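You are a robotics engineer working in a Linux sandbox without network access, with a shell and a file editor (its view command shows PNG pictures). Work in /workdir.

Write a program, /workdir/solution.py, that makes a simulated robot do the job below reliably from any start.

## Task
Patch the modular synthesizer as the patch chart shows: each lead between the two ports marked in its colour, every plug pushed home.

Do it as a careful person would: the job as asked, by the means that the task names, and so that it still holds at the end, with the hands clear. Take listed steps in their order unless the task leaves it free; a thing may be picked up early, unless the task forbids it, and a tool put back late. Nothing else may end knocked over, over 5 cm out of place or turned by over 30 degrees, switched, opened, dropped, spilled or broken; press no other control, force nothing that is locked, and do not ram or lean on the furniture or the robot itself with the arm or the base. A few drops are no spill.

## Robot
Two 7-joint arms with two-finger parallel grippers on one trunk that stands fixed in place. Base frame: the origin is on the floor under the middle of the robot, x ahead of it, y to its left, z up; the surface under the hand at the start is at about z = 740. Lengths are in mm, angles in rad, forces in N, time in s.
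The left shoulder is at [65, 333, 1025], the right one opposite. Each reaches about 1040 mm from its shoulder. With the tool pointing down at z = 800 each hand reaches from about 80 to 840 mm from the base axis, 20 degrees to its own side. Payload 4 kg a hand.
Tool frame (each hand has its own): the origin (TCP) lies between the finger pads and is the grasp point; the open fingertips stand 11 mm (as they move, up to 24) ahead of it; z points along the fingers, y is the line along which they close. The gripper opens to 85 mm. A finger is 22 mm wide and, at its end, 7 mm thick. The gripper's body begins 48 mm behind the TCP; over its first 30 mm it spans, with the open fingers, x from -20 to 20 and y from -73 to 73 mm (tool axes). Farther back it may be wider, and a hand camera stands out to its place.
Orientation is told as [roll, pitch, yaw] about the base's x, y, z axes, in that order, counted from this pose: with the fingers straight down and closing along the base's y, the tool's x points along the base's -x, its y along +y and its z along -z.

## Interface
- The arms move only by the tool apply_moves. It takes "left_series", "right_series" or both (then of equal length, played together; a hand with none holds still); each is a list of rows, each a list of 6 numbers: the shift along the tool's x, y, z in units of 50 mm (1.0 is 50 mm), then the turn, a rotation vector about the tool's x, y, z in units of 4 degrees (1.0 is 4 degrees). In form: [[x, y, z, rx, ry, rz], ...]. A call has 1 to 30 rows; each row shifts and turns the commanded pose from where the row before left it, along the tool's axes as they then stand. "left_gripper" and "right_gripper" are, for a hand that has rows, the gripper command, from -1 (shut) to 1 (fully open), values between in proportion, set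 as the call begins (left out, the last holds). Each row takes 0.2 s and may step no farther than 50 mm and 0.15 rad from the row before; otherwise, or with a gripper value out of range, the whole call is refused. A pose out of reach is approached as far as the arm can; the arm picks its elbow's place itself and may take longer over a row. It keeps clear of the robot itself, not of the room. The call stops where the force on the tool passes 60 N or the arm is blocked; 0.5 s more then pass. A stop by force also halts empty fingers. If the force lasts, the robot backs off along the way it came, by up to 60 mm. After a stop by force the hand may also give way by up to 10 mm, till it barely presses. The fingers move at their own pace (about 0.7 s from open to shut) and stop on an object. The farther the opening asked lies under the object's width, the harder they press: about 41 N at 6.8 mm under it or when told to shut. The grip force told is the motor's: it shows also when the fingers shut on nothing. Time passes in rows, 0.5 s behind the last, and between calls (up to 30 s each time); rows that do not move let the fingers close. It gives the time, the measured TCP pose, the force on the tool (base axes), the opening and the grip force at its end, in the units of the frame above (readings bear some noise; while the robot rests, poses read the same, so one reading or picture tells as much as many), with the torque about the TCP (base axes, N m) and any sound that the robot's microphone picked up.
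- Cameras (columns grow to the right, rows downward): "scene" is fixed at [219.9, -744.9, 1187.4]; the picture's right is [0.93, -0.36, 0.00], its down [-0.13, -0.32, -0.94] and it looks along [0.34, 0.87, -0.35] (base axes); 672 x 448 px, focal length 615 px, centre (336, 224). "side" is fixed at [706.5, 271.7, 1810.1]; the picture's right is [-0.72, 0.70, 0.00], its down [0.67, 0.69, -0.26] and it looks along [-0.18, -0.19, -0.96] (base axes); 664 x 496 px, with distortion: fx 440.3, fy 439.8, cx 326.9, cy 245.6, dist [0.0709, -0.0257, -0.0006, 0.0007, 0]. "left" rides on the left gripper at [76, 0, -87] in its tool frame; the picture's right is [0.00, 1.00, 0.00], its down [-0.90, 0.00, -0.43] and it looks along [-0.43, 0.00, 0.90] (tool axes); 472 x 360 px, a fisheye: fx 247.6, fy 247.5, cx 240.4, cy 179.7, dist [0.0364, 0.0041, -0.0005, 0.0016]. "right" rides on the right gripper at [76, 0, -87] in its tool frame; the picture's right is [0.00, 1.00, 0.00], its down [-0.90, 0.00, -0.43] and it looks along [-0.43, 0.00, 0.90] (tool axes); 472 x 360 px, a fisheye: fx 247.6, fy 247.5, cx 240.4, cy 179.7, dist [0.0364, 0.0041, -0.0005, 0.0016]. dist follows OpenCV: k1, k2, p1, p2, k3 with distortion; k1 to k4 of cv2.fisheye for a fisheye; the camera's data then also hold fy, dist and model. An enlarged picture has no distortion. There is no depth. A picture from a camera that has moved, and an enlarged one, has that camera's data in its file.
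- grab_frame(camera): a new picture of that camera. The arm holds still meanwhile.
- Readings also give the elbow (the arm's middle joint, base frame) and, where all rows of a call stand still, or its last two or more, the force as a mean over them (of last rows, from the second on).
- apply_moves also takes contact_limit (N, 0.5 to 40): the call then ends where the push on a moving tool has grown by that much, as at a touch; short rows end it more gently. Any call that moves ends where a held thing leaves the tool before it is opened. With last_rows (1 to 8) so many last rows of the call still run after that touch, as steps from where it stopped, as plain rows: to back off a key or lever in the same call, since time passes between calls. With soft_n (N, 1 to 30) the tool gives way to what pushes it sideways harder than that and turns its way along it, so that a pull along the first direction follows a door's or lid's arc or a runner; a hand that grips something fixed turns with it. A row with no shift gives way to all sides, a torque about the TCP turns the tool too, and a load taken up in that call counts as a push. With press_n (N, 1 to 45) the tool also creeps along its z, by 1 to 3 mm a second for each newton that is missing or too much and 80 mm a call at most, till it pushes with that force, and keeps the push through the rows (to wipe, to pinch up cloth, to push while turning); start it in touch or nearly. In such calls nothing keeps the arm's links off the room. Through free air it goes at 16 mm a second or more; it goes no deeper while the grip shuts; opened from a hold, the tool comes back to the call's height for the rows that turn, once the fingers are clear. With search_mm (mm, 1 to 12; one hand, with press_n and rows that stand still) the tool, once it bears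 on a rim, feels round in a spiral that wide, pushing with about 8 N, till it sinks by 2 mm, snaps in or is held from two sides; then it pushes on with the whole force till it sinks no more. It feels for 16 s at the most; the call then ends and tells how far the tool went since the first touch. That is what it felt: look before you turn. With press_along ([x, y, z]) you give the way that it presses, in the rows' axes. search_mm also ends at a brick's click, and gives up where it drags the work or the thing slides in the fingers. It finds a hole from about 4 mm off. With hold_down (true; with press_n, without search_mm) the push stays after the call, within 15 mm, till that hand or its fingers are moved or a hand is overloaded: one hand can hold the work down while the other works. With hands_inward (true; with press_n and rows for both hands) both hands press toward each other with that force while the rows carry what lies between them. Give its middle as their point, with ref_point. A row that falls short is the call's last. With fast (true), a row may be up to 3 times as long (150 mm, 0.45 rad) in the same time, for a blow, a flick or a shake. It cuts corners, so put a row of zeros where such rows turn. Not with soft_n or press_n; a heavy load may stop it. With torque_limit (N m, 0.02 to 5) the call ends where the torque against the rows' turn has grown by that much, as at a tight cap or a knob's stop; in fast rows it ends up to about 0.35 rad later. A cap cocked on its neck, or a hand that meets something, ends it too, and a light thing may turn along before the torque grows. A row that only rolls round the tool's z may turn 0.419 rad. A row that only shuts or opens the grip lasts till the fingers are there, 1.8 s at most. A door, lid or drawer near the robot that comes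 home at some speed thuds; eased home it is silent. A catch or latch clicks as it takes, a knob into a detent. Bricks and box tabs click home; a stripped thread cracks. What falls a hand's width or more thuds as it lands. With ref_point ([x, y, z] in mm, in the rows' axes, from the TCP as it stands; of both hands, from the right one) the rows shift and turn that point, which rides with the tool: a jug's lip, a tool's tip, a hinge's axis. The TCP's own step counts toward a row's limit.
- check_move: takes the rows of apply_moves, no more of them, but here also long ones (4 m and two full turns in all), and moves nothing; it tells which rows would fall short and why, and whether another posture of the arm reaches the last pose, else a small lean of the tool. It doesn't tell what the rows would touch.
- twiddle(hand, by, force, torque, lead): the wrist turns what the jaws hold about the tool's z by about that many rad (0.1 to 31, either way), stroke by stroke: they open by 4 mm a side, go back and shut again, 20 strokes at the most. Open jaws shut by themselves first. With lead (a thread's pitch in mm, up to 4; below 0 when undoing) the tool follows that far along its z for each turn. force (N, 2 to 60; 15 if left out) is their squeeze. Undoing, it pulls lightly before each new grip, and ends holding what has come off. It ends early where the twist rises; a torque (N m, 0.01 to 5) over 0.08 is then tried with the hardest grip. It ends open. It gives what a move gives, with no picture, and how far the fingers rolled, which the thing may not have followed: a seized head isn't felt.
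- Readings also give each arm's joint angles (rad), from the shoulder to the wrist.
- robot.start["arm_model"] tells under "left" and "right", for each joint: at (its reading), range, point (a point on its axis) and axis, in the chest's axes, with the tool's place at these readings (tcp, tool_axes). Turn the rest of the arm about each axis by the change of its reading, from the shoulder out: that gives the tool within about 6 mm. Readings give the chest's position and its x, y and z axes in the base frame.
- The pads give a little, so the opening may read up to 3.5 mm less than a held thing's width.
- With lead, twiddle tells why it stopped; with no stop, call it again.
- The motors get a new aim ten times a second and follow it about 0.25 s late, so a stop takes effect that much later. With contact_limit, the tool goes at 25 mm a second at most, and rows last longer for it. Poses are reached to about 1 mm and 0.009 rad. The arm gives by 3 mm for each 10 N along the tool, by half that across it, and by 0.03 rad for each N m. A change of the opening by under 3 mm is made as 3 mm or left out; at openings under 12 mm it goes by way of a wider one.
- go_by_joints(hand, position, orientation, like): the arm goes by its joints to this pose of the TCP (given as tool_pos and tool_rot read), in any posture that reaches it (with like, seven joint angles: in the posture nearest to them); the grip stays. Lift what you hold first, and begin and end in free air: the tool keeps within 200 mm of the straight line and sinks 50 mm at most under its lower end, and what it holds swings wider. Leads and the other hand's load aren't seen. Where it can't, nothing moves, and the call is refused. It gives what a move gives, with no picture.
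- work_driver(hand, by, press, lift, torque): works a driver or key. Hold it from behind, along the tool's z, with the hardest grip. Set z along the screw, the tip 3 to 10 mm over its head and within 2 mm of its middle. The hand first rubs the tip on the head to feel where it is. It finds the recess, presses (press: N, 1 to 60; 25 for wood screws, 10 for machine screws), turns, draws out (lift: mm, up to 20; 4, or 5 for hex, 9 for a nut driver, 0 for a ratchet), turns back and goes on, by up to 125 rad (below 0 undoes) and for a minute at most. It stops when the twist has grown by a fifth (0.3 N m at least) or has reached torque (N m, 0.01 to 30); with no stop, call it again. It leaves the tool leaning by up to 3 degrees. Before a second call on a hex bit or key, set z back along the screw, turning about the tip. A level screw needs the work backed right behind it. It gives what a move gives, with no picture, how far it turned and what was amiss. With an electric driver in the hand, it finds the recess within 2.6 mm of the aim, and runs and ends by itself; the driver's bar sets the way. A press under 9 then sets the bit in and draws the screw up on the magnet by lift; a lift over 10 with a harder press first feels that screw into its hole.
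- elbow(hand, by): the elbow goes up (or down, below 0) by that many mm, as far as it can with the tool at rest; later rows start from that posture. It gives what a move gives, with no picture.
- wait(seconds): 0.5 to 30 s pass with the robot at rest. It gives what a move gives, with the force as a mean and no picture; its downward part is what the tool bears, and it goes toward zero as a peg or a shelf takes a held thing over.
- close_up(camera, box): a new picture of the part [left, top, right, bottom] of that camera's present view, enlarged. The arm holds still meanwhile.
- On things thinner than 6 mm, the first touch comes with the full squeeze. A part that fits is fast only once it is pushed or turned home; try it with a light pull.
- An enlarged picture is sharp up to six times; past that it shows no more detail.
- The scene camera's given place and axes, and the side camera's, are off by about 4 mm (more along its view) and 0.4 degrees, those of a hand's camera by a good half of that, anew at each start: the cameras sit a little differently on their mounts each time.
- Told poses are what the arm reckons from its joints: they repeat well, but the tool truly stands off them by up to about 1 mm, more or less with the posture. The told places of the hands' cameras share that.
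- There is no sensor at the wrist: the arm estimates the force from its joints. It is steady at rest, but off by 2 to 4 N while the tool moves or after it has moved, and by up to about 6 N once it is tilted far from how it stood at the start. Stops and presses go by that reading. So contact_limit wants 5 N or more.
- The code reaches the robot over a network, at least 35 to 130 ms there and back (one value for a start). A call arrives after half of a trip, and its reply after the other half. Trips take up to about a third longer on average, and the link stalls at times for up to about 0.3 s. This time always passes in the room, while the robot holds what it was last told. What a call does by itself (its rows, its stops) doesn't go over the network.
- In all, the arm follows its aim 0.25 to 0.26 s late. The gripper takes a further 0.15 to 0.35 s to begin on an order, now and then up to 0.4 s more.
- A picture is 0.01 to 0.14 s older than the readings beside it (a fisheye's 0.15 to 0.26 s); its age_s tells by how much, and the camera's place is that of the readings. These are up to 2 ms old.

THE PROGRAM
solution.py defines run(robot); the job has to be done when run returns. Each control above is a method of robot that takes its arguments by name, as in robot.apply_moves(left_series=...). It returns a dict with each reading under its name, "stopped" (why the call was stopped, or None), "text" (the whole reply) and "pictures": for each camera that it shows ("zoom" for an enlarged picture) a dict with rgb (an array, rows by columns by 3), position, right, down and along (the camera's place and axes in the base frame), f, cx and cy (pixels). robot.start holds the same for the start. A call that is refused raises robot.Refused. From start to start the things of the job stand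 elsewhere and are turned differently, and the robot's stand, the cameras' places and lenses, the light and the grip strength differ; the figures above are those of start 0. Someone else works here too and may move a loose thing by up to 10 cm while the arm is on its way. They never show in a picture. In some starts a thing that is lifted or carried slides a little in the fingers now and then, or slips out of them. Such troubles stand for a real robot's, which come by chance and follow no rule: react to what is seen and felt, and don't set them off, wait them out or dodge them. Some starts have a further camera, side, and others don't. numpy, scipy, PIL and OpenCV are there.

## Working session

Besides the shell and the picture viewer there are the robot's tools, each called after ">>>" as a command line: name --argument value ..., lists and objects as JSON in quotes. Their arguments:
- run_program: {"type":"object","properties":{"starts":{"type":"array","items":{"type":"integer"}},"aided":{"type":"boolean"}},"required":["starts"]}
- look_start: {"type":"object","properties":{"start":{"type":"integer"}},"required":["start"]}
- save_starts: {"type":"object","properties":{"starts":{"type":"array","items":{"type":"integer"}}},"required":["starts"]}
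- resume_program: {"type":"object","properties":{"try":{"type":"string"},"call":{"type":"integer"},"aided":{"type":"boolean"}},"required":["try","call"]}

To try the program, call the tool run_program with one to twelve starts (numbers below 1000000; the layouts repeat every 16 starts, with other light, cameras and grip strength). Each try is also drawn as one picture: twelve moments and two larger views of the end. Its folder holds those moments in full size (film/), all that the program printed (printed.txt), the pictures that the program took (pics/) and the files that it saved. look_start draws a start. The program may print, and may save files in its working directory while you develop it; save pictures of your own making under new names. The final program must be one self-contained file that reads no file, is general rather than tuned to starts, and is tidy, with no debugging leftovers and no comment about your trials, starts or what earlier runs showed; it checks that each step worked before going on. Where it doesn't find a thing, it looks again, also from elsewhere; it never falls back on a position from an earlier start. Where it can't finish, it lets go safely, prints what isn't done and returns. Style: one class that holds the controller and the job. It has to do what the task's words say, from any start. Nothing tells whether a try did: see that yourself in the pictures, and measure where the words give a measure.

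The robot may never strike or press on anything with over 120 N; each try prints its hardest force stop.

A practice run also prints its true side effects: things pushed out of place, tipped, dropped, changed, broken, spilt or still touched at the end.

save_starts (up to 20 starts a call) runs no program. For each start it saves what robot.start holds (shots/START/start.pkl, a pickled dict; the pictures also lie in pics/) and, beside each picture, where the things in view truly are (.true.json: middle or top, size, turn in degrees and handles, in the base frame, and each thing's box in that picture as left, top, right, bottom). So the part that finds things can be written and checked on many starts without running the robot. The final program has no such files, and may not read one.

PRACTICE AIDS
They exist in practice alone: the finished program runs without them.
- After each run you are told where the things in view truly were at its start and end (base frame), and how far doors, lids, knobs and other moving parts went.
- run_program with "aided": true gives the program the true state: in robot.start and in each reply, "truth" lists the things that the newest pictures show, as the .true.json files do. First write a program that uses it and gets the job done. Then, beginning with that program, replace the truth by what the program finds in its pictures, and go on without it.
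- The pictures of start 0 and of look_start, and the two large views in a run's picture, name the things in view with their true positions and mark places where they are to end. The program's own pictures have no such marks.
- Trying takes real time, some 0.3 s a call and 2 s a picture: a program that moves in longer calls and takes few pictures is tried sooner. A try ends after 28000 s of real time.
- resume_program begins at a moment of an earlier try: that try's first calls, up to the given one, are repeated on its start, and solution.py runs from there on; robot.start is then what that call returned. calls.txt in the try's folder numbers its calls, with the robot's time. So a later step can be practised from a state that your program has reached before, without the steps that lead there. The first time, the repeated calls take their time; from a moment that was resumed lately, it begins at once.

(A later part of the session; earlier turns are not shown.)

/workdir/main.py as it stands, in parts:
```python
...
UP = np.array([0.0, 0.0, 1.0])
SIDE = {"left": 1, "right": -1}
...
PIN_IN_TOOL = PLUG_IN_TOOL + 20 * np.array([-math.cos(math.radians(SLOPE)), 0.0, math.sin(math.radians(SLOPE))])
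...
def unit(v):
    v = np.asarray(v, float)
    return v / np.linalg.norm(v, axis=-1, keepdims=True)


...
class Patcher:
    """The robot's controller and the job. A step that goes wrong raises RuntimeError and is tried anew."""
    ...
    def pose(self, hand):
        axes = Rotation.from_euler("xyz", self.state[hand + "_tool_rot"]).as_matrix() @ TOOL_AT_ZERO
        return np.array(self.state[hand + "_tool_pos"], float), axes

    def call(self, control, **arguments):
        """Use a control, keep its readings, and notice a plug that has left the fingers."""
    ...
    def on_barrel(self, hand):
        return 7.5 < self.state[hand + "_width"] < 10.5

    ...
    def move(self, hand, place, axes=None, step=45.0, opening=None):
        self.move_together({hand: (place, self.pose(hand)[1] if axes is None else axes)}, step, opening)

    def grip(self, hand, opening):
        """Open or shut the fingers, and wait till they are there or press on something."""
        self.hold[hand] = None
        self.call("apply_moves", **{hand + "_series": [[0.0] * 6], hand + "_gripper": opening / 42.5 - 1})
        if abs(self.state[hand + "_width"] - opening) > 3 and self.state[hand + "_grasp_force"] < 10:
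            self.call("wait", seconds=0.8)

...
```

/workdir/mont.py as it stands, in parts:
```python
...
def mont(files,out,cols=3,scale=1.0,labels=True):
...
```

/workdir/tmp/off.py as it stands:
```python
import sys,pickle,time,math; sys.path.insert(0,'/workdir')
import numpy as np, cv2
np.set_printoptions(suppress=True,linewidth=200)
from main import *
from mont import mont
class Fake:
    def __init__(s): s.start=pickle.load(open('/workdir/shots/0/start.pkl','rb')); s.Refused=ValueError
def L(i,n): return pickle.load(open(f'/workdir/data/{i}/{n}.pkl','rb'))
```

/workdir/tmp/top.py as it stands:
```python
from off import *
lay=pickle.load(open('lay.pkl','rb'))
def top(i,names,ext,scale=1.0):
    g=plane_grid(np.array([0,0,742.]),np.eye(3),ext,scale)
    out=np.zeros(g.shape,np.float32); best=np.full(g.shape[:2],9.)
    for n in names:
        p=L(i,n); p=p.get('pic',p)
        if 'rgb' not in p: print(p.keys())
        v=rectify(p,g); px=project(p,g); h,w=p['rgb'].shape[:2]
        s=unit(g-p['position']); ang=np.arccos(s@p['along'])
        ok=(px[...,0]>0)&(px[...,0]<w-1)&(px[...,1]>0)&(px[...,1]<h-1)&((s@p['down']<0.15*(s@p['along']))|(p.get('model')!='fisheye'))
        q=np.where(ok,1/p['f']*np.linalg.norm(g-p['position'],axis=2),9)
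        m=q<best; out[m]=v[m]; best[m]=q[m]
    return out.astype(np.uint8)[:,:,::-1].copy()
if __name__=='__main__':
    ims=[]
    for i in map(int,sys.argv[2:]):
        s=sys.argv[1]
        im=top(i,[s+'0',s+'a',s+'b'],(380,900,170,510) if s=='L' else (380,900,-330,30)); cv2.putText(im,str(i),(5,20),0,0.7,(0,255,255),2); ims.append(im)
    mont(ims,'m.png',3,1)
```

View /workdir/tmp/m.png

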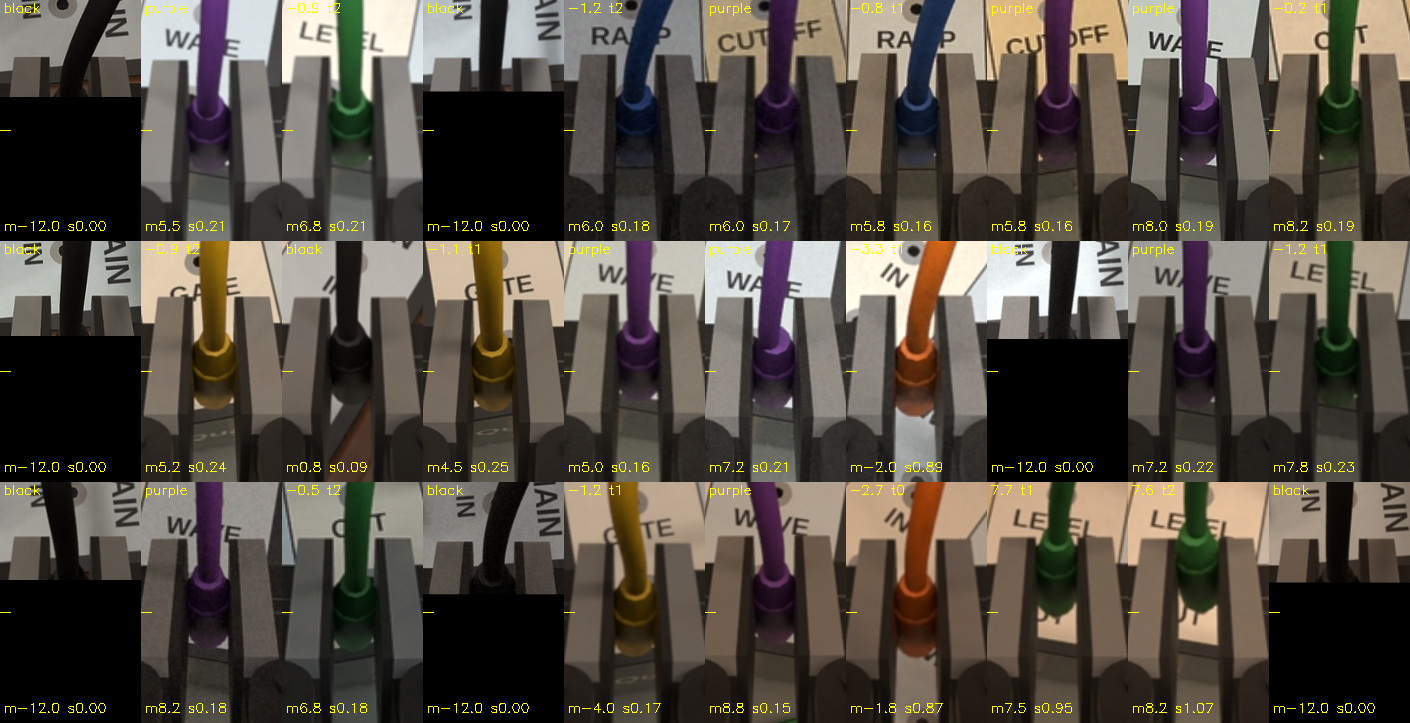

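```bash
cd /workdir && for r in 026_start65 026_start68 026_start70 026_start76 023_start52 023_start54 023_start59 023_start60 022_start0 022_start11 022_start6 022_start9; do grep -n "## press 30 [3-6]\." runs/$r/log.txt | sed "s/^/$r /"; done; f=runs/026_start70/log.txt; for r in 026_start65 026_start68 026_start70 026_start76; do for n in $(grep -n "## press 30 4\." runs/$r/log.txt | cut -d: -f1); do echo "=== $r $n"; sed -n "$((n-6)),$((n+24))p" runs/$r/log.txt | sed 's/q\[[^]]*\] el\[[^]]*\]//' | cut -c1-230; done; done
```

```text
026_start70 270:## press 30 4.2 off [ 0.7 -0.4  4.2] rot [-0.1 -0.7 -0.1]
026_start70 456:## press 30 6.3 off [-4.2 -0.2  6.3] rot [-0.9 -0.7 -0.6]
026_start70 831:## press 30 4.3 off [ 0.4 -1.4  4.3] rot [ 0.1 -0.5  0.5]
026_start70 854:## press 30 3.1 off [ 0.8 -0.4  3.1] rot [0.3 0.1 0.8]
026_start76 216:## press 30 4.7 off [ 1.  -1.6  4.7] rot [-0.4 -1.8  0.6]
=== 026_start70 270
## register left (0, 1) 4.3 [646.3 224.1 787.7] [ 0.2 -0.2]
193 t381 go_by |l n0 [604.  231.  856.9] w8.8 F[-1. -1. -1.]  
## azimuth -10 held err [ 0.7  0.1 -1.6] tilt 3
194 t382 apply |l n4 [634.2 225.9 840.5] w8.8 F[1. 1. 0.]  
195 t386 apply |l n5 [634.3 225.8 821.7] w8.8 F[ 0. -0. -1.]  the left tool went since the first touch: [-0.7, -0.1, -5.3] / stopped in row 5 (left hand): it sank and bears again, or is held from two sides; the commanded pose is n
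196 t388 wait 
## press 30 4.2 off [ 0.7 -0.4  4.2] rot [-0.1 -0.7 -0.1]
197 t389 apply |l n2 [635.3 225.7 822.1] w8.8 F[-1.  0.  3.]  
198 t406 apply |l n5 [634.4 226.5 821.8] w8.8 F[ 0. -2.  5.]  the left tool went since the first touch: [-1.0, 0.9, -0.3]
## press 38 4.3 off [0.8 0.4 4.3] rot [-2.1 -0.6  1.6]
199 t407 apply |l n1 [634.3 226.6 821.7] w15.6 F[-0.  0. -1.]  
200 t408 apply |l n2 [633.7 228.9 817.8] w15.6 F[-0. -1.  0.]  
201 t410 apply |l n1 [633.2 226.  817.8] w8.8 F[ 0. -3. -1.]  
202 t426 apply |l n5 [630.5 226.2 814.7] w8.8 F[-1.  1.  1.]  the left tool went since the first touch: [-2.7, 0.0, -3.1] / stopped in row 5 (left hand): it sank and bears again, or is held from two sides; the commanded pose is no
203 t428 wait 
## press 40 0.1 off [-3.1  0.1 -2.8] rot [-0.6 -5.  -0.3]
204 t429 apply |l n1 [630.8 226.6 813.9] w19.6 F[ 0.  1. -1.]  
205 t430 apply |l n4 [603.7 230.7 857.4] w19.6 F[ 0.  1. -0.]  
206 t432 go_by |l n0 [564.4 237.1 892.4] w19.6 F[ 1. -1. -2.]  MARGIN j4 0.07 
207 close_up {'camera': 'left', 'box': [196, 125, 290, 228]}
## standing (0, 1) yellow 0.72 6.0
208 t433 go_by |l n0 [589.2 232.9 927.8] w19.6 F[-0.  0. -1.]  
209 close_up {'camera': 'left', 'box': [198, 169, 285, 262]}
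## standing (0, 1) yellow 0.67 6.5
210 t435 go_by |l n0 [544.3 239.4 946.6] w19.6 F[ 1. -0.  0.]  MARGIN j4 0.05 
211 close_up {'camera': 'left', 'box': [203, 142, 279, 227]}
## standing (0, 1) yellow 0.75 5.0
## TROUBLE the yellow plug does not stand home in its jack
## STEP yellow {'left': None, 'right': 'upright'}
212 t436 go_by |r n0 [590.6  74.5 892.5] w8.8 F[2. 1. 1.]  
213 t437 go_by |l n0 [564.4 236.7 892.8] w19.6 F[-0. -0. -3.]  MARGIN j4 0.07 
=== 026_start70 831
## register right (5, 0) 1.3 [685.3 -15.9 788.9] [-0.   0.1]
614 t1284 go_by |r n0 [682.9 -58.4 858.4] w8.8 F[ 1. -0. -0.]  
## azimuth 85 held no truth
615 t1286 apply |r n4 [684.4 -28.3 841.1] w8.8 F[2. 0. 1.]  
616 t1290 apply |r n5 [685.  -30.2 823. ] w8.8 F[ 2. -0.  1.]  the right tool went since the first touch: [0.0, -0.9, -5.1] / stopped in row 5 (right hand): it sank and bears again, or is held from two sides; the commanded pose is
617 t1291 wait 
## press 30 4.3 off [ 0.4 -1.4  4.3] rot [ 0.1 -0.5  0.5]
618 t1292 apply |r n2 [685.1 -29.2 823.6] w8.8 F[1. 0. 2.]  
619 t1300 apply |r n5 [684.6 -30.7 822.7] w8.8 F[2. 2. 0.]  the right tool went since the first touch: [-0.6, -1.4, -0.9] / stopped in row 5 (right hand): it sank and bears again, or is held from two sides; the commanded pose is n
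620 t1302 wait 
## press 38 4.0 off [ 0.  -1.9  4. ] rot [ 1.6 -1.4  1.1]
621 t1303 apply |r n1 [685.2 -30.9 821.8] w15.6 F[2. 1. 1.]  
622 t1304 apply |r n2 [685.7 -28.6 823.3] w15.6 F[2. 0. 1.]  
623 t1305 apply |r n1 [685.7 -28.7 823.5] w8.8 F[2. 0. 1.]  
624 t1313 apply |r n5 [685.  -30.7 821.8] w8.8 F[ 1. -0.  1.]  the right tool went since the first touch: [-0.6, -1.8, -1.7] / stopped in row 5 (right hand): it sank and bears again, or is held from two sides; the commanded pose i
625 t1315 wait 
## press 40 3.2 off [ 0.4 -1.9  3.2] rot [ 1.9 -1.   1.4]
## TROUBLE the black plug did not go home
## STEP black {'left': None, 'right': 'upright'}
626 t1316 apply |r n2 [685.  -29.4 841.3] w8.8 F[ 2. -1.  0.]  
627 t1317 apply |r n3 [682.9 -58.2 859.7] w8.8 F[1. 1. 0.]  
628 t1318 go_by |r n0 [680.4 -99.1 893.6] w8.8 F[2. 0. 1.]  
629 close_up {'camera': 'right', 'box': [153, 74, 275, 217]}
## register right (5, 0) 1.1 [685.7 -16.8 789.3] [-0.   0.1]
630 t1320 go_by |r n0 [683.  -59.7 858.4] w8.8 F[1. 1. 1.]  
## azimuth 85 held no truth
631 t1321 apply |r n4 [685.3 -28.9 841.5] w8.8 F[ 2. -0.  1.]  
632 t1325 apply |r n5 [685.7 -30.1 822.2] w8.8 F[2. 1. 0.]  the right tool went since the first touch: [0.2, -0.8, -5.6] / stopped in row 5 (right hand): it sank and bears again, or is held from two sides; the commanded pose is no
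633 t1326 wait 
## press 30 3.1 off [ 0.8 -0.4  3.1] rot [0.3 0.1 0.8]
634 t1328 apply |r n2 [685.5 -29.1 823. ] w8.8 F[1. 0. 2.]  
=== 026_start76 216
## register left (0, 1) 0.5 [626.1 253.7 789.2] [-0.  -0.3]
155 t289 go_by |l n0 [583.7 261.4 858.5] w8.8 F[-2.  1. -1.]  MARGIN j4 0.11 
## azimuth -10 held err [ 0.3  0.  -1. ] tilt 7
156 t291 apply |l n4 [614.2 256.1 841.2] w8.8 F[-1.  1. -2.]  
157 t296 apply |l n5 [614.5 254.5 823.6] w8.8 F[-1.  1.  0.]  the left tool went since the first touch: [0.1, -1.6, -8.0] / stopped in row 5 (left hand): it sank and bears again, or is held from two sides; the commanded pose is no
158 t297 wait 
## press 30 4.7 off [ 1.  -1.6  4.7] rot [-0.4 -1.8  0.6]
159 t298 apply |l n2 [616.2 254.3 824.5] w8.8 F[-3.  2.  0.]  
160 t310 apply |l n5 [613.  255.8 816.5] w8.8 F[-3.  1.  0.]  the left tool went since the first touch: [-3.0, 1.6, -8.0] / heard: snap / stopped in row 5 (left hand): it sank and bears again, or is held from two sides; the comman
161 t311 wait 
## press 38 0.0 off [-0.5 -0.2 -2.5] rot [-2.  -2.2 -1.1]
162 t312 apply |l n1 [613.4 256.1 815.6] w19.6 F[-1.  1. -1.]  
163 t314 apply |l n4 [583.8 261.  859. ] w19.6 F[-2.  1. -1.]  MARGIN j4 0.10 
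164 t315 go_by |l n0 [556.3 266.4 923.5] w19.6 F[-1.  1. -1.]  MARGIN j4 0.05 
165 t316 go_by |l n0 [544.3 268.7 953. ] w19.6 F[-1.  0. -2.]  MARGIN j4 0.05 
166 close_up {'camera': 'left', 'box': [202, 158, 281, 244]}
## standing (0, 1) yellow 0.72 2.0
## STEP yellow {'left': None, 'right': 'upright'}
167 t319 go_by |l n0 [520.4 294.1 982.4] w19.6 F[-2.  2.  0.]  MARGIN j4 0.05 
168 t321 go_by |l n0 [ 496.8  320.3 1011.8] w19.6 F[-1.  0. -1.]  MARGIN j4 0.12 
169 t325 go_by |l n0 [ 449.9  370.8 1069.5] w19.6 F[-2.  2.  1.]  
170 t328 go_by |r n0 [572.7 132.3 893.5] w8.8 F[ 1. -3.  1.]  
171 t330 go_by |r n0 [576.4 143.6 893.7] w8.8 F[ 2. -3.  2.]  
172 close_up {'camera': 'right', 'box': [98, 150, 402, 297]}
## register right (2, 0) 1.1 [657.1 157.1 788.9] [ 0.1 -0.2]
173 t331 go_by |r n0 [614.3 150.7 858.9] w8.8 F[-0. -2.  0.]  
## azimuth 10 held err [ 5.1  0.8 -2.6] tilt 0
174 t332 apply |r n5 [645.5 154.6 840.1] w8.8 F[-1. -2. -0.]  
175 t343 apply |r n5 [649.6 153.9 815.7] w8.8 F[ 0. -4.  4.]  the right tool went since the first touch: [4.4, -1.2, -14.3] / heard: snap / stopped in row 5 (right hand): it sank and bears again, or is held from two sides; the com
176 t344 wait 
## press 30 0.0 off [ 5.2 -1.  -3. ] rot [0.8 0.1 0.9]
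```

```bash
cd /workdir && grep -h "heard: snap" runs/02[2-6]*/log.txt | sed 's/.*first touch: \[\([^]]*\)\].*/\1/' | awk -F, '{printf "%d\n", -$3}' | sort -n | uniq -c | tr '\n' ';'; echo; grep -h "## press 30 0.0" runs/02[2-6]*/log.txt | sed 's/.*off \[\([^]]*\)\].*/\1/' | awk '{printf "%.0f\n", $3}' | sort -n | uniq -c | tr '\n' ';'; echo; sed -n 1,5p runs/026_start70/calls.txt; sed -n '194,198p;615,619p' runs/026_start70/calls.txt | cut -c1-200; sed -n 854,875p runs/026_start70/log.txt | sed 's/q\[[^]]*\] el\[[^]]*\]//' | cut -c1-200
cat > tmp/exp3.py <<'EOF'

def run(robot):
    P = Patcher(robot); hand = [h for h in SIDE if P.on_barrel(h)][0] if P.pose('left')[0][2] < 850 else 'right'
    def show(t, r): print(t, r['time_s'], r[hand + '_tool_pos'], np.round(np.degrees(r[hand + '_tool_rot']), 1), r[hand + '_wrist_force'], r[hand + '_moment'], r[hand + '_width'], [l for l in r['text'].split('\n') if l and not l.startswith(('left', 'right', 'chest', 'time_s'))])
    show('start', robot.start)
    axes = P.pose(hand)[1]
    rock = [0] * 3 + [0.2] * 5 + [-0.2] * 10 + [0.2] * 5 + [0] * 2
    r = P.call('apply_moves', **{hand + '_series': [[0, 0, 0, 0, a, 0] for a in rock]}, press_n=22, press_along=(axes.T @ -UP).tolist(), ref_point=PIN_IN_TOOL.tolist())
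    show('rock', r)
    show('wait', P.call('wait', seconds=1))
    P.grip(hand, 20); show('open', P.state)
    P.move(hand, P.pose(hand)[0] + 40 * UP - 30 * unit(axes[:, 2] * [1, 1, 0])); show('out', P.state)
EOF
cat main.py tmp/exp3.py > solution.py
```

```text
      1 8;      9 9;     65 10;     16 11;      3 12;     19 13;     27 14;      4 15;      3 16;      2 18;      3 19;
      8 -7;      2 -6;      1 -5;      8 -3;     30 -2;     52 -1;     32 -0;      9 0;      7 1;      1 2;
1 1.7 s apply_moves
2 13.6 s go_by_joints
3 13.7 s close_up
4 23.1 s go_by_joints
5 23.2 s close_up
194 382.4 s apply_moves
195 386.1 s apply_moves
196 387.6 s wait
197 388.6 s apply_moves
198 405.8 s apply_moves
615 1285.5 s apply_moves
616 1289.7 s apply_moves
617 1291.1 s wait
618 1292.1 s apply_moves
619 1300.1 s apply_moves
## press 30 3.1 off [ 0.8 -0.4  3.1] rot [0.3 0.1 0.8]
634 t1328 apply |r n2 [685.5 -29.1 823. ] w8.8 F[1. 0. 2.]  
635 t1336 apply |r n5 [684.7 -30.6 822. ] w8.8 F[2. 1. 2.]  the right tool went since the first touch: [-0.8, -1.5, -0.8] / stopped in row 5 (right hand): it sank and bears again, or is held from two 
636 t1337 wait 
## press 38 2.9 off [-0.3 -1.   2.9] rot [ 1.8 -1.4  0.9]
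637 t1338 apply |r n1 [684.8 -30.7 820.9] w15.6 F[2. 0. 2.]  
638 t1339 apply |r n2 [685.8 -28.8 822.3] w15.6 F[ 2. -0.  0.]  
639 t1340 apply |r n1 [685.6 -28.8 822.2] w8.8 F[ 1. -0.  0.]  
640 t1355 apply |r n5 [684.5 -31.1 819.9] w8.8 F[1. 1. 2.]  the right tool went since the first touch: [-1.1, -2.4, -2.2] / stopped in row 5 (right hand): it sank and bears again, or is held from two 
641 t1356 wait 
## press 40 0.8 off [-0.4 -1.4  0.8] rot [ 4.  -1.3 -0.3]
642 t1358 apply |r n1 [684.3 -31.4 818.9] w19.6 F[2. 1. 0.]  
643 t1359 apply |r n3 [683.8 -59.9 860.1] w19.6 F[3. 0. 1.]  
644 t1360 go_by |r n0 [680.1 -99.5 894.4] w19.6 F[3. 0. 0.]  
645 close_up {'camera': 'right', 'box': [199, 127, 288, 226]}
## standing (5, 0) black 0.51 7.0
646 t1361 go_by |r n0 [682.4 -74.5 929.8] w19.6 F[2. 0. 2.]  
647 close_up {'camera': 'right', 'box': [201, 170, 283, 259]}
## standing (5, 0) black 0.62 10.5
648 t1363 go_by |r n0 [ 679.3 -119.6  868.7] w19.6 F[2. 0. 1.]  
649 close_up {'camera': 'right', 'box': [195, 91, 290, 195]}
## standing (5, 0) black 0.76 3.0
```

>>> resume_program --try "026_start70" --call 196 --aided true

```text
start 70: the program crashed; ended at 388 s after 0 calls; force stops 0; side effects: ms yellow a is still touched; ms yellow b is still touched; picture: runs/028_start70/film.png
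truly, at the start (base frame, mm): red lead middle [518.0, 298.0, 742.0]; red plug middle [501.0, 204.0, 744.0], turned 38.0 degrees; red plug middle [541.0, 205.0, 744.0], turned 146.0 degrees; yellow lead middle [555.0, -198.0, 742.0]; yellow plug middle [561.0, -102.0, 744.0], turned 142.0 degrees; yellow plug middle [600.0, -113.0, 744.0], turned 16.0 degrees; blue lead middle [646.0, 425.0, 742.0]; blue plug middle [614.0, 334.0, 744.0], turned 29.0 degrees; blue plug middle [654.0, 329.0, 744.0], turned 137.0 degrees; green lead middle [527.0, -108.0, 742.0]; green plug middle [520.0, -12.0, 744.0], turned 154.0 degrees; green plug middle [560.0, -17.0, 744.0], turned 27.0 degrees; orange lead middle [755.0, 304.0, 742.0]; orange plug middle [776.0, 226.0, 744.0], turned 25.0 degrees; orange plug middle [816.0, 229.0, 744.0], turned 159.0 degrees; purple lead middle [814.0, -223.0, 742.0]
truly, at the end (base frame, mm): red lead middle [715.0, 198.0, 875.0]; red plug middle [681.0, 224.0, 801.0], turned -131.0 degrees; red plug middle [682.0, 176.0, 801.0], turned 102.0 degrees; yellow lead middle [638.0, 159.0, 916.0]; yellow plug middle [607.0, 79.0, 874.0], turned -64.0 degrees; yellow plug middle [647.0, 224.0, 805.0], turned 76.0 degrees; blue lead middle [646.0, 425.0, 742.0]; blue plug middle [614.0, 334.0, 744.0], turned 29.0 degrees; blue plug middle [654.0, 329.0, 744.0], turned 137.0 degrees; green lead middle [499.0, -160.0, 742.0]; green plug middle [457.0, -79.0, 745.0], turned 88.0 degrees; green plug middle [466.0, -71.0, 745.0], turned 108.0 degrees; orange lead middle [755.0, 304.0, 742.0]; orange plug middle [776.0, 226.0, 744.0], turned 25.0 degrees; orange plug middle [816.0, 229.0, 744.0], turned 159.0 degrees; purple lead middle [814.0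, -223.0, 742.0]
Traceback (most recent call last):
  File "solution.py", line 1283, in run
    P = Patcher(robot); hand = [h for h in SIDE if P.on_barrel(h)][0] if P.pose('left')[0][2] < 850 else 'right'
  File "solution.py", line 162, in __init__
    self.lens = {hand: (robot.start["pictures"][hand], self.pose(hand)) for hand in SIDE}
                        ~~~~~~~~~~~~~~~~~~~~~~~^^^^^^
KeyError: 'left'
```

```bash
cd /workdir && sed -i "s/    P = Patcher(robot); hand/    robot.start['pictures'] = {'left': None, 'right': None}\n    P = Patcher(robot); hand/" tmp/exp3.py && cat main.py tmp/exp3.py > solution.py
```

```text
(no output)
```

>>> resume_program --try "026_start70" --call 196 --aided true

```text
start 70: the program ran to its end; ended at 399 s after 5 calls; force stops 0; side effects: ms yellow a is still touched; picture: runs/029_start70/film.png
truly, at the start (base frame, mm): red lead middle [518.0, 298.0, 742.0]; red plug middle [501.0, 204.0, 744.0], turned 38.0 degrees; red plug middle [541.0, 205.0, 744.0], turned 146.0 degrees; yellow lead middle [555.0, -198.0, 742.0]; yellow plug middle [561.0, -102.0, 744.0], turned 142.0 degrees; yellow plug middle [600.0, -113.0, 744.0], turned 16.0 degrees; blue lead middle [646.0, 425.0, 742.0]; blue plug middle [614.0, 334.0, 744.0], turned 29.0 degrees; blue plug middle [654.0, 329.0, 744.0], turned 137.0 degrees; green lead middle [527.0, -108.0, 742.0]; green plug middle [520.0, -12.0, 744.0], turned 154.0 degrees; green plug middle [560.0, -17.0, 744.0], turned 27.0 degrees; orange lead middle [755.0, 304.0, 742.0]; orange plug middle [776.0, 226.0, 744.0], turned 25.0 degrees; orange plug middle [816.0, 229.0, 744.0], turned 159.0 degrees; purple lead middle [814.0, -223.0, 742.0]
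truly, at the end (base frame, mm): red lead middle [715.0, 198.0, 875.0]; red plug middle [681.0, 224.0, 801.0], turned -131.0 degrees; red plug middle [682.0, 176.0, 801.0], turned 102.0 degrees; yellow lead middle [641.0, 158.0, 913.0]; yellow plug middle [607.0, 79.0, 874.0], turned -64.0 degrees; yellow plug middle [648.0, 224.0, 800.0], turned 76.0 degrees; blue lead middle [646.0, 425.0, 742.0]; blue plug middle [614.0, 334.0, 744.0], turned 29.0 degrees; blue plug middle [654.0, 329.0, 744.0], turned 137.0 degrees; green lead middle [499.0, -160.0, 742.0]; green plug middle [457.0, -79.0, 745.0], turned 88.0 degrees; green plug middle [466.0, -71.0, 745.0], turned 108.0 degrees; orange lead middle [755.0, 304.0, 742.0]; orange plug middle [776.0, 226.0, 744.0], turned 25.0 degrees; orange plug middle [816.0, 229.0, 744.0], turned 159.0 degrees; purple lead middle [814.0, -223.0, 742.0]
start 387.6 [634.2, 225.6, 821.5] [  0.   54.7 171. ] [-0.3, -0.4, -0.7] [0.19, -0.39, -0.07] 8.8 []
rock 393.2 [635.1, 225.6, 816.7] [1.000e-01 5.560e+01 1.714e+02] [-8.2, 3.2, 21.4] [-0.03, -0.51, -0.35] 8.8 ['heard: snap']
wait 394.8 [635.1, 225.6, 816.7] [1.000e-01 5.560e+01 1.714e+02] [-8.3, 3.3, 21.4] [-0.05, -0.53, -0.36] 8.8 []
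open 396.4 [634.8, 225.6, 816.5] [  0.   55.6 171.4] [-0.5, 1.9, -0.7] [-0.01, -0.46, -0.3] 19.6 []
out 398.6 [605.1, 229.6, 856.6] [-1.000e-01  5.570e+01  1.713e+02] [0.2, 0.5, 0.3] [0.13, -0.24, -0.4] 19.6 []
```

```bash
cd /workdir/tmp && cat > top2.py <<'EOF'
from top import *
ims=[]
for i in range(16):
    im=top(i,['L0','La','Lb'],(400,900,170,520),1.45); cv2.putText(im,str(i),(5,20),0,0.7,(0,255,255),2); ims.append(im)
mont(ims,'m.png',4,1)
EOF
python3 top2.py
```

```text
/workdir/tmp/top.py:10: RuntimeWarning: invalid value encountered in arccos
  s=unit(g-p['position']); ang=np.arccos(s@p['along'])
```

View /workdir/tmp/m.png

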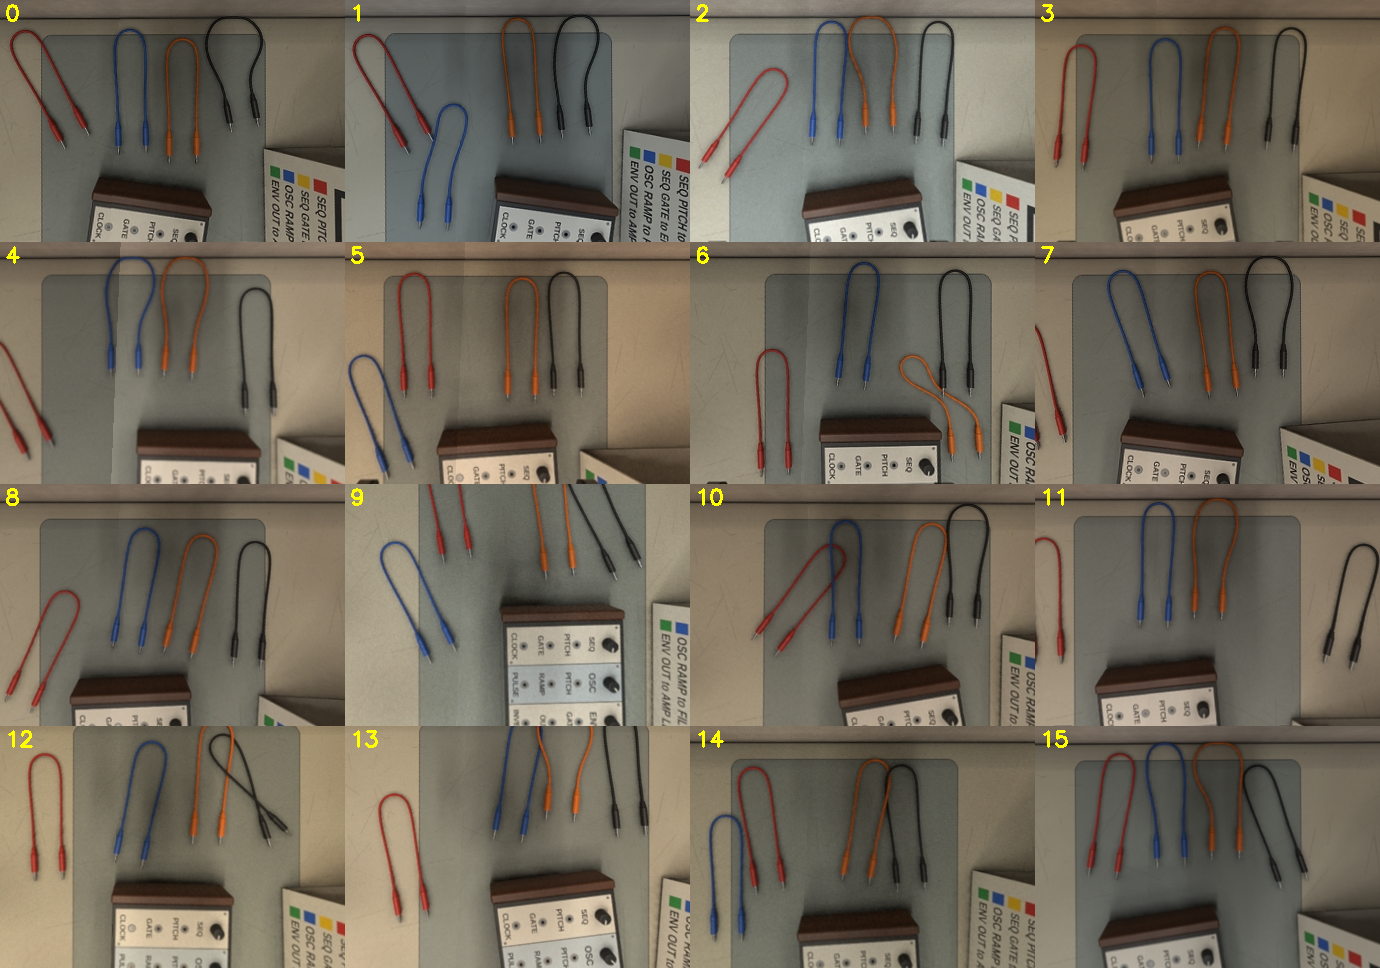

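```bash
cd /workdir && grep -h "## STEP\|## grasps\|## lying" runs/026_start70/log.txt | grep -A8 "STEP orange {'left': None, 'right': None}" | cut -c1-330; grep -n "TROUBLE" runs/026_start*/log.txt | cut -c1-220; ls runs/026_start70 | grep -v pkl; cat runs/026_start70/printed.txt | tail
```

```text
## STEP orange {'left': None, 'right': None}
## lying orange 110 0.90 [775.4 226.8 743.4] err [-0.5 -0.7 -0.6] tilt 90; 0.88 [815.2 229.7 743.4] err [-0.7 -0.8 -0.6] tilt 90;
## grasps 0.6s c10.8 a3.9 s105 [727.3 309.7] lean[-23.  -4.]; c10.9 a0.3 s45 [805.9 272.8] lean[-8.  2.]; c18.0 a7.5 s0 [815.2 229.7] lean[-8.  8.]; c18.2 a3.3 s60 [795.  282.9] lean[-8. -4.];
## lying orange 20 0.89 [776.2 226.  743.4] err [ 0.3 -1.5 -0.6] tilt 90;
## grasps 0.4s c10.9 a5.1 s105 [727.5 309. ] lean[-23.  -4.]; c35.9 a21.8 s90 [740.8 302. ] lean[-23.  -5.]; c48.7 a30.2 s75 [753.8 294.5] lean[-23.  -5.]; c53.0 a35.5 s60 [764.1 283.9] lean[-23.  -2.];
## STEP orange {'left': 'across', 'right': None}
## STEP orange {'left': 'across', 'right': 'upright'}
## STEP orange {'left': None, 'right': 'upright'}
## STEP orange {'left': 'upright', 'right': 'upright'}
runs/026_start65/log.txt:263:## TROUBLE the lead slipped out of the left hand
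runs/026_start68/log.txt:260:## TROUBLE the blue lead is no longer where it was
runs/026_start68/log.txt:276:## TROUBLE the blue lead is no longer where it was
runs/026_start68/log.txt:292:## TROUBLE the blue lead is no longer where it was
runs/026_start68/log.txt:308:## TROUBLE the blue lead is no longer where it was
runs/026_start68/log.txt:324:## TROUBLE the blue lead is no longer where it was
runs/026_start68/log.txt:340:## TROUBLE the blue lead is no longer where it was
runs/026_start68/log.txt:552:## TROUBLE no green plug was seen dangling
runs/026_start68/log.txt:559:## TROUBLE the lead slipped out of the right hand
runs/026_start68/log.txt:562:## TROUBLE the left arm was stopped: stopped (right hand): the held thing left the tool; the commanded pose is now the measured one
runs/026_start68/log.txt:660:## TROUBLE the green plug did not go home
runs/026_start68/log.txt:679:## TROUBLE the plug in the jack was missed
runs/026_start68/log.txt:705:## TROUBLE go_by_joints was refused: it found no way there; nothing moved
runs/026_start68/log.txt:708:## TROUBLE go_by_joints was refused: it found no way there; nothing moved
runs/026_start68/log.txt:712:## TROUBLE go_by_joints was refused: it found no way there; nothing moved
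runs/026_start68/log.txt:715:## TROUBLE go_by_joints was refused: it found no way there; nothing moved
runs/026_start68/log.txt:717:## TROUBLE go_by_joints was refused: it found no way there; nothing moved
runs/026_start68/log.txt:719:## TROUBLE go_by_joints was refused: it found no way there; nothing moved
runs/026_start68/log.txt:890:## TROUBLE the blue lead is no longer where it was
runs/026_start68/log.txt:906:## TROUBLE the blue lead is no longer where it was
runs/026_start68/log.txt:922:## TROUBLE the blue lead is no longer where it was
runs/026_start68/log.txt:938:## TROUBLE the blue lead is no longer where it was
runs/026_start68/log.txt:954:## TROUBLE the blue lead is no longer where it was
runs/026_start68/log.txt:970:## TROUBLE the blue lead is no longer where it was
runs/026_start68/log.txt:1035:## TROUBLE apply_moves was refused: row 11 steps farther than a row can; nothing moved
runs/026_start68/log.txt:1045:## TROUBLE apply_moves was refused: row 25 steps farther than a row can; nothing moved
runs/026_start68/log.txt:1056:## TROUBLE apply_moves was refused: row 10 steps farther than a row can; nothing moved
runs/026_start68/log.txt:1104:## TROUBLE the green plug does not hang still
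runs/026_start68/log.txt:1164:## TROUBLE the green plug did not go home
runs/026_start68/log.txt:1180:## TROUBLE the green plug did not go home
runs/026_start68/log.txt:1220:## TROUBLE apply_moves was refused: row 12 steps farther than a row can; nothing moved
runs/026_start68/log.txt:1230:## TROUBLE apply_moves was refused: row 19 steps farther than a row can; nothing moved
runs/026_start68/log.txt:1240:## TROUBLE apply_moves was refused: row 25 steps farther than a row can; nothing moved
runs/026_start68/log.txt:1259:## TROUBLE the green lead is no longer where it was
runs/026_start68/log.txt:1286:## TROUBLE the green lead was not found on the table
runs/026_start68/log.txt:1313:## TROUBLE the green lead was not found on the table
runs/026_start68/log.txt:1340:## TROUBLE the green lead was not found on the table
runs/026_start68/log.txt:1367:## TROUBLE the green lead was not found on the table
runs/026_start68/log.txt:1394:## TROUBLE the green lead was not found on the table
runs/026_start68/log.txt:1467:## TROUBLE the blue lead is no longer where it was
runs/026_start68/log.txt:1483:## TROUBLE the blue lead is no longer where it was
runs/026_start68/log.txt:1499:## TROUBLE the blue lead is no longer where it was
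runs/026_start68/log.txt:1515:## TROUBLE the blue lead is no longer where it was
runs/026_start68/log.txt:1531:## TROUBLE the blue lead is no longer where it was
runs/026_start68/log.txt:1547:## TROUBLE the blue lead is no longer where it was
runs/026_start68/log.txt:1575:## TROUBLE the green lead was not found on the table
runs/026_start68/log.txt:1602:## TROUBLE the green lead was not found on the table
runs/026_start68/log.txt:1629:## TROUBLE the green lead was not found on the table
runs/026_start68/log.txt:1656:## TROUBLE the green lead was not found on the table
runs/026_start68/log.txt:1683:## TROUBLE the green lead was not found on the table
runs/026_start68/log.txt:1735:## TROUBLE the fingers came down on something beside the green lead
runs/026_start70/log.txt:170:## TROUBLE the lead slipped out of the right hand
runs/026_start70/log.txt:189:## TROUBLE the yellow lead is no longer where it was
runs/026_start70/log.txt:291:## TROUBLE the yellow plug does not stand home in its jack
runs/026_start70/log.txt:350:## TROUBLE the blue lead is no longer where it was
runs/026_start70/log.txt:366:## TROUBLE the blue lead is no longer where it was
runs/026_start70/log.txt:842:## TROUBLE the black plug did not go home
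runs/026_start76/log.txt:183:## TROUBLE the lead slipped out of the right hand
runs/026_start76/log.txt:188:## TROUBLE the right arm was stopped: stopped (right hand): the held thing left the tool; the commanded pose is now the measured one
runs/026_start76/log.txt:253:## TROUBLE the blue lead is no longer where it was
runs/026_start76/log.txt:282:## TROUBLE the blue lead lay out of the fingers' reach
runs/026_start76/log.txt:311:## TROUBLE the blue lead lay out of the fingers' reach
runs/026_start76/log.txt:327:## TROUBLE go_by_joints was refused: it found no way there; nothing moved
runs/026_start76/log.txt:356:## TROUBLE the blue lead lay out of the fingers' reach
runs/026_start76/log.txt:385:## TROUBLE the blue lead lay out of the fingers' reach
runs/026_start76/log.txt:479:## TROUBLE the orange lead is no longer where it was
runs/026_start76/log.txt:856:## TROUBLE the blue lead lay out of the fingers' reach
runs/026_start76/log.txt:951:## TROUBLE the blue plug did not go home
runs/026_start76/log.txt:964:## TROUBLE the blue plug did not go home
runs/026_start76/log.txt:969:## TROUBLE go_by_joints was refused: it found no way there; nothing moved
runs/026_start76/log.txt:1056:## TROUBLE the blue plug did not go home
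runs/026_start76/log.txt:1068:## TROUBLE the blue plug did not go home
runs/026_start76/log.txt:1073:## TROUBLE go_by_joints was refused: it found no way there; nothing moved
runs/026_start76/log.txt:1153:## TROUBLE the blue plug did not go home
runs/026_start76/log.txt:1174:## TROUBLE the blue plug did not go home
runs/026_start76/log.txt:1180:## TROUBLE go_by_joints was refused: it found no way there; nothing moved
runs/026_start76/log.txt:1267:## TROUBLE the blue plug did not go home
runs/026_start76/log.txt:1289:## TROUBLE the blue plug did not go home
runs/026_start76/log.txt:1294:## TROUBLE go_by_joints was refused: it found no way there; nothing moved
runs/026_start76/log.txt:1491:## TROUBLE the blue plug did not go home
runs/026_start76/log.txt:1504:## TROUBLE the blue plug did not go home
runs/026_start76/log.txt:1509:## TROUBLE go_by_joints was refused: it found no way there; nothing moved
runs/026_start76/log.txt:1551:## TROUBLE apply_moves was refused: row 23 steps farther than a row can; nothing moved
runs/026_start76/log.txt:1553:## TROUBLE apply_moves was refused: row 23 steps farther than a row can; nothing moved
runs/026_start76/log.txt:1555:## TROUBLE apply_moves was refused: row 23 steps farther than a row can; nothing moved
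runs/026_start76/log.txt:1557:## TROUBLE apply_moves was refused: row 23 steps farther than a row can; nothing moved
runs/026_start76/log.txt:1559:## TROUBLE apply_moves was refused: row 23 steps farther than a row can; nothing moved
runs/026_start76/log.txt:1561:## TROUBLE apply_moves was refused: row 23 steps farther than a row can; nothing moved
calls.txt
film
film.png
log.txt
map.npy
pics
printed.txt
solution.py
Trouble: the lead slipped out of the right hand.
Trouble: the yellow lead is no longer where it was.
Trouble: the yellow plug does not stand home in its jack.
Trouble: the blue lead is no longer where it was.
Trouble: the blue lead is no longer where it was.
Trouble: the black plug did not go home.
All leads are patched.
seated 14 sim 1402.6 real 2332
```

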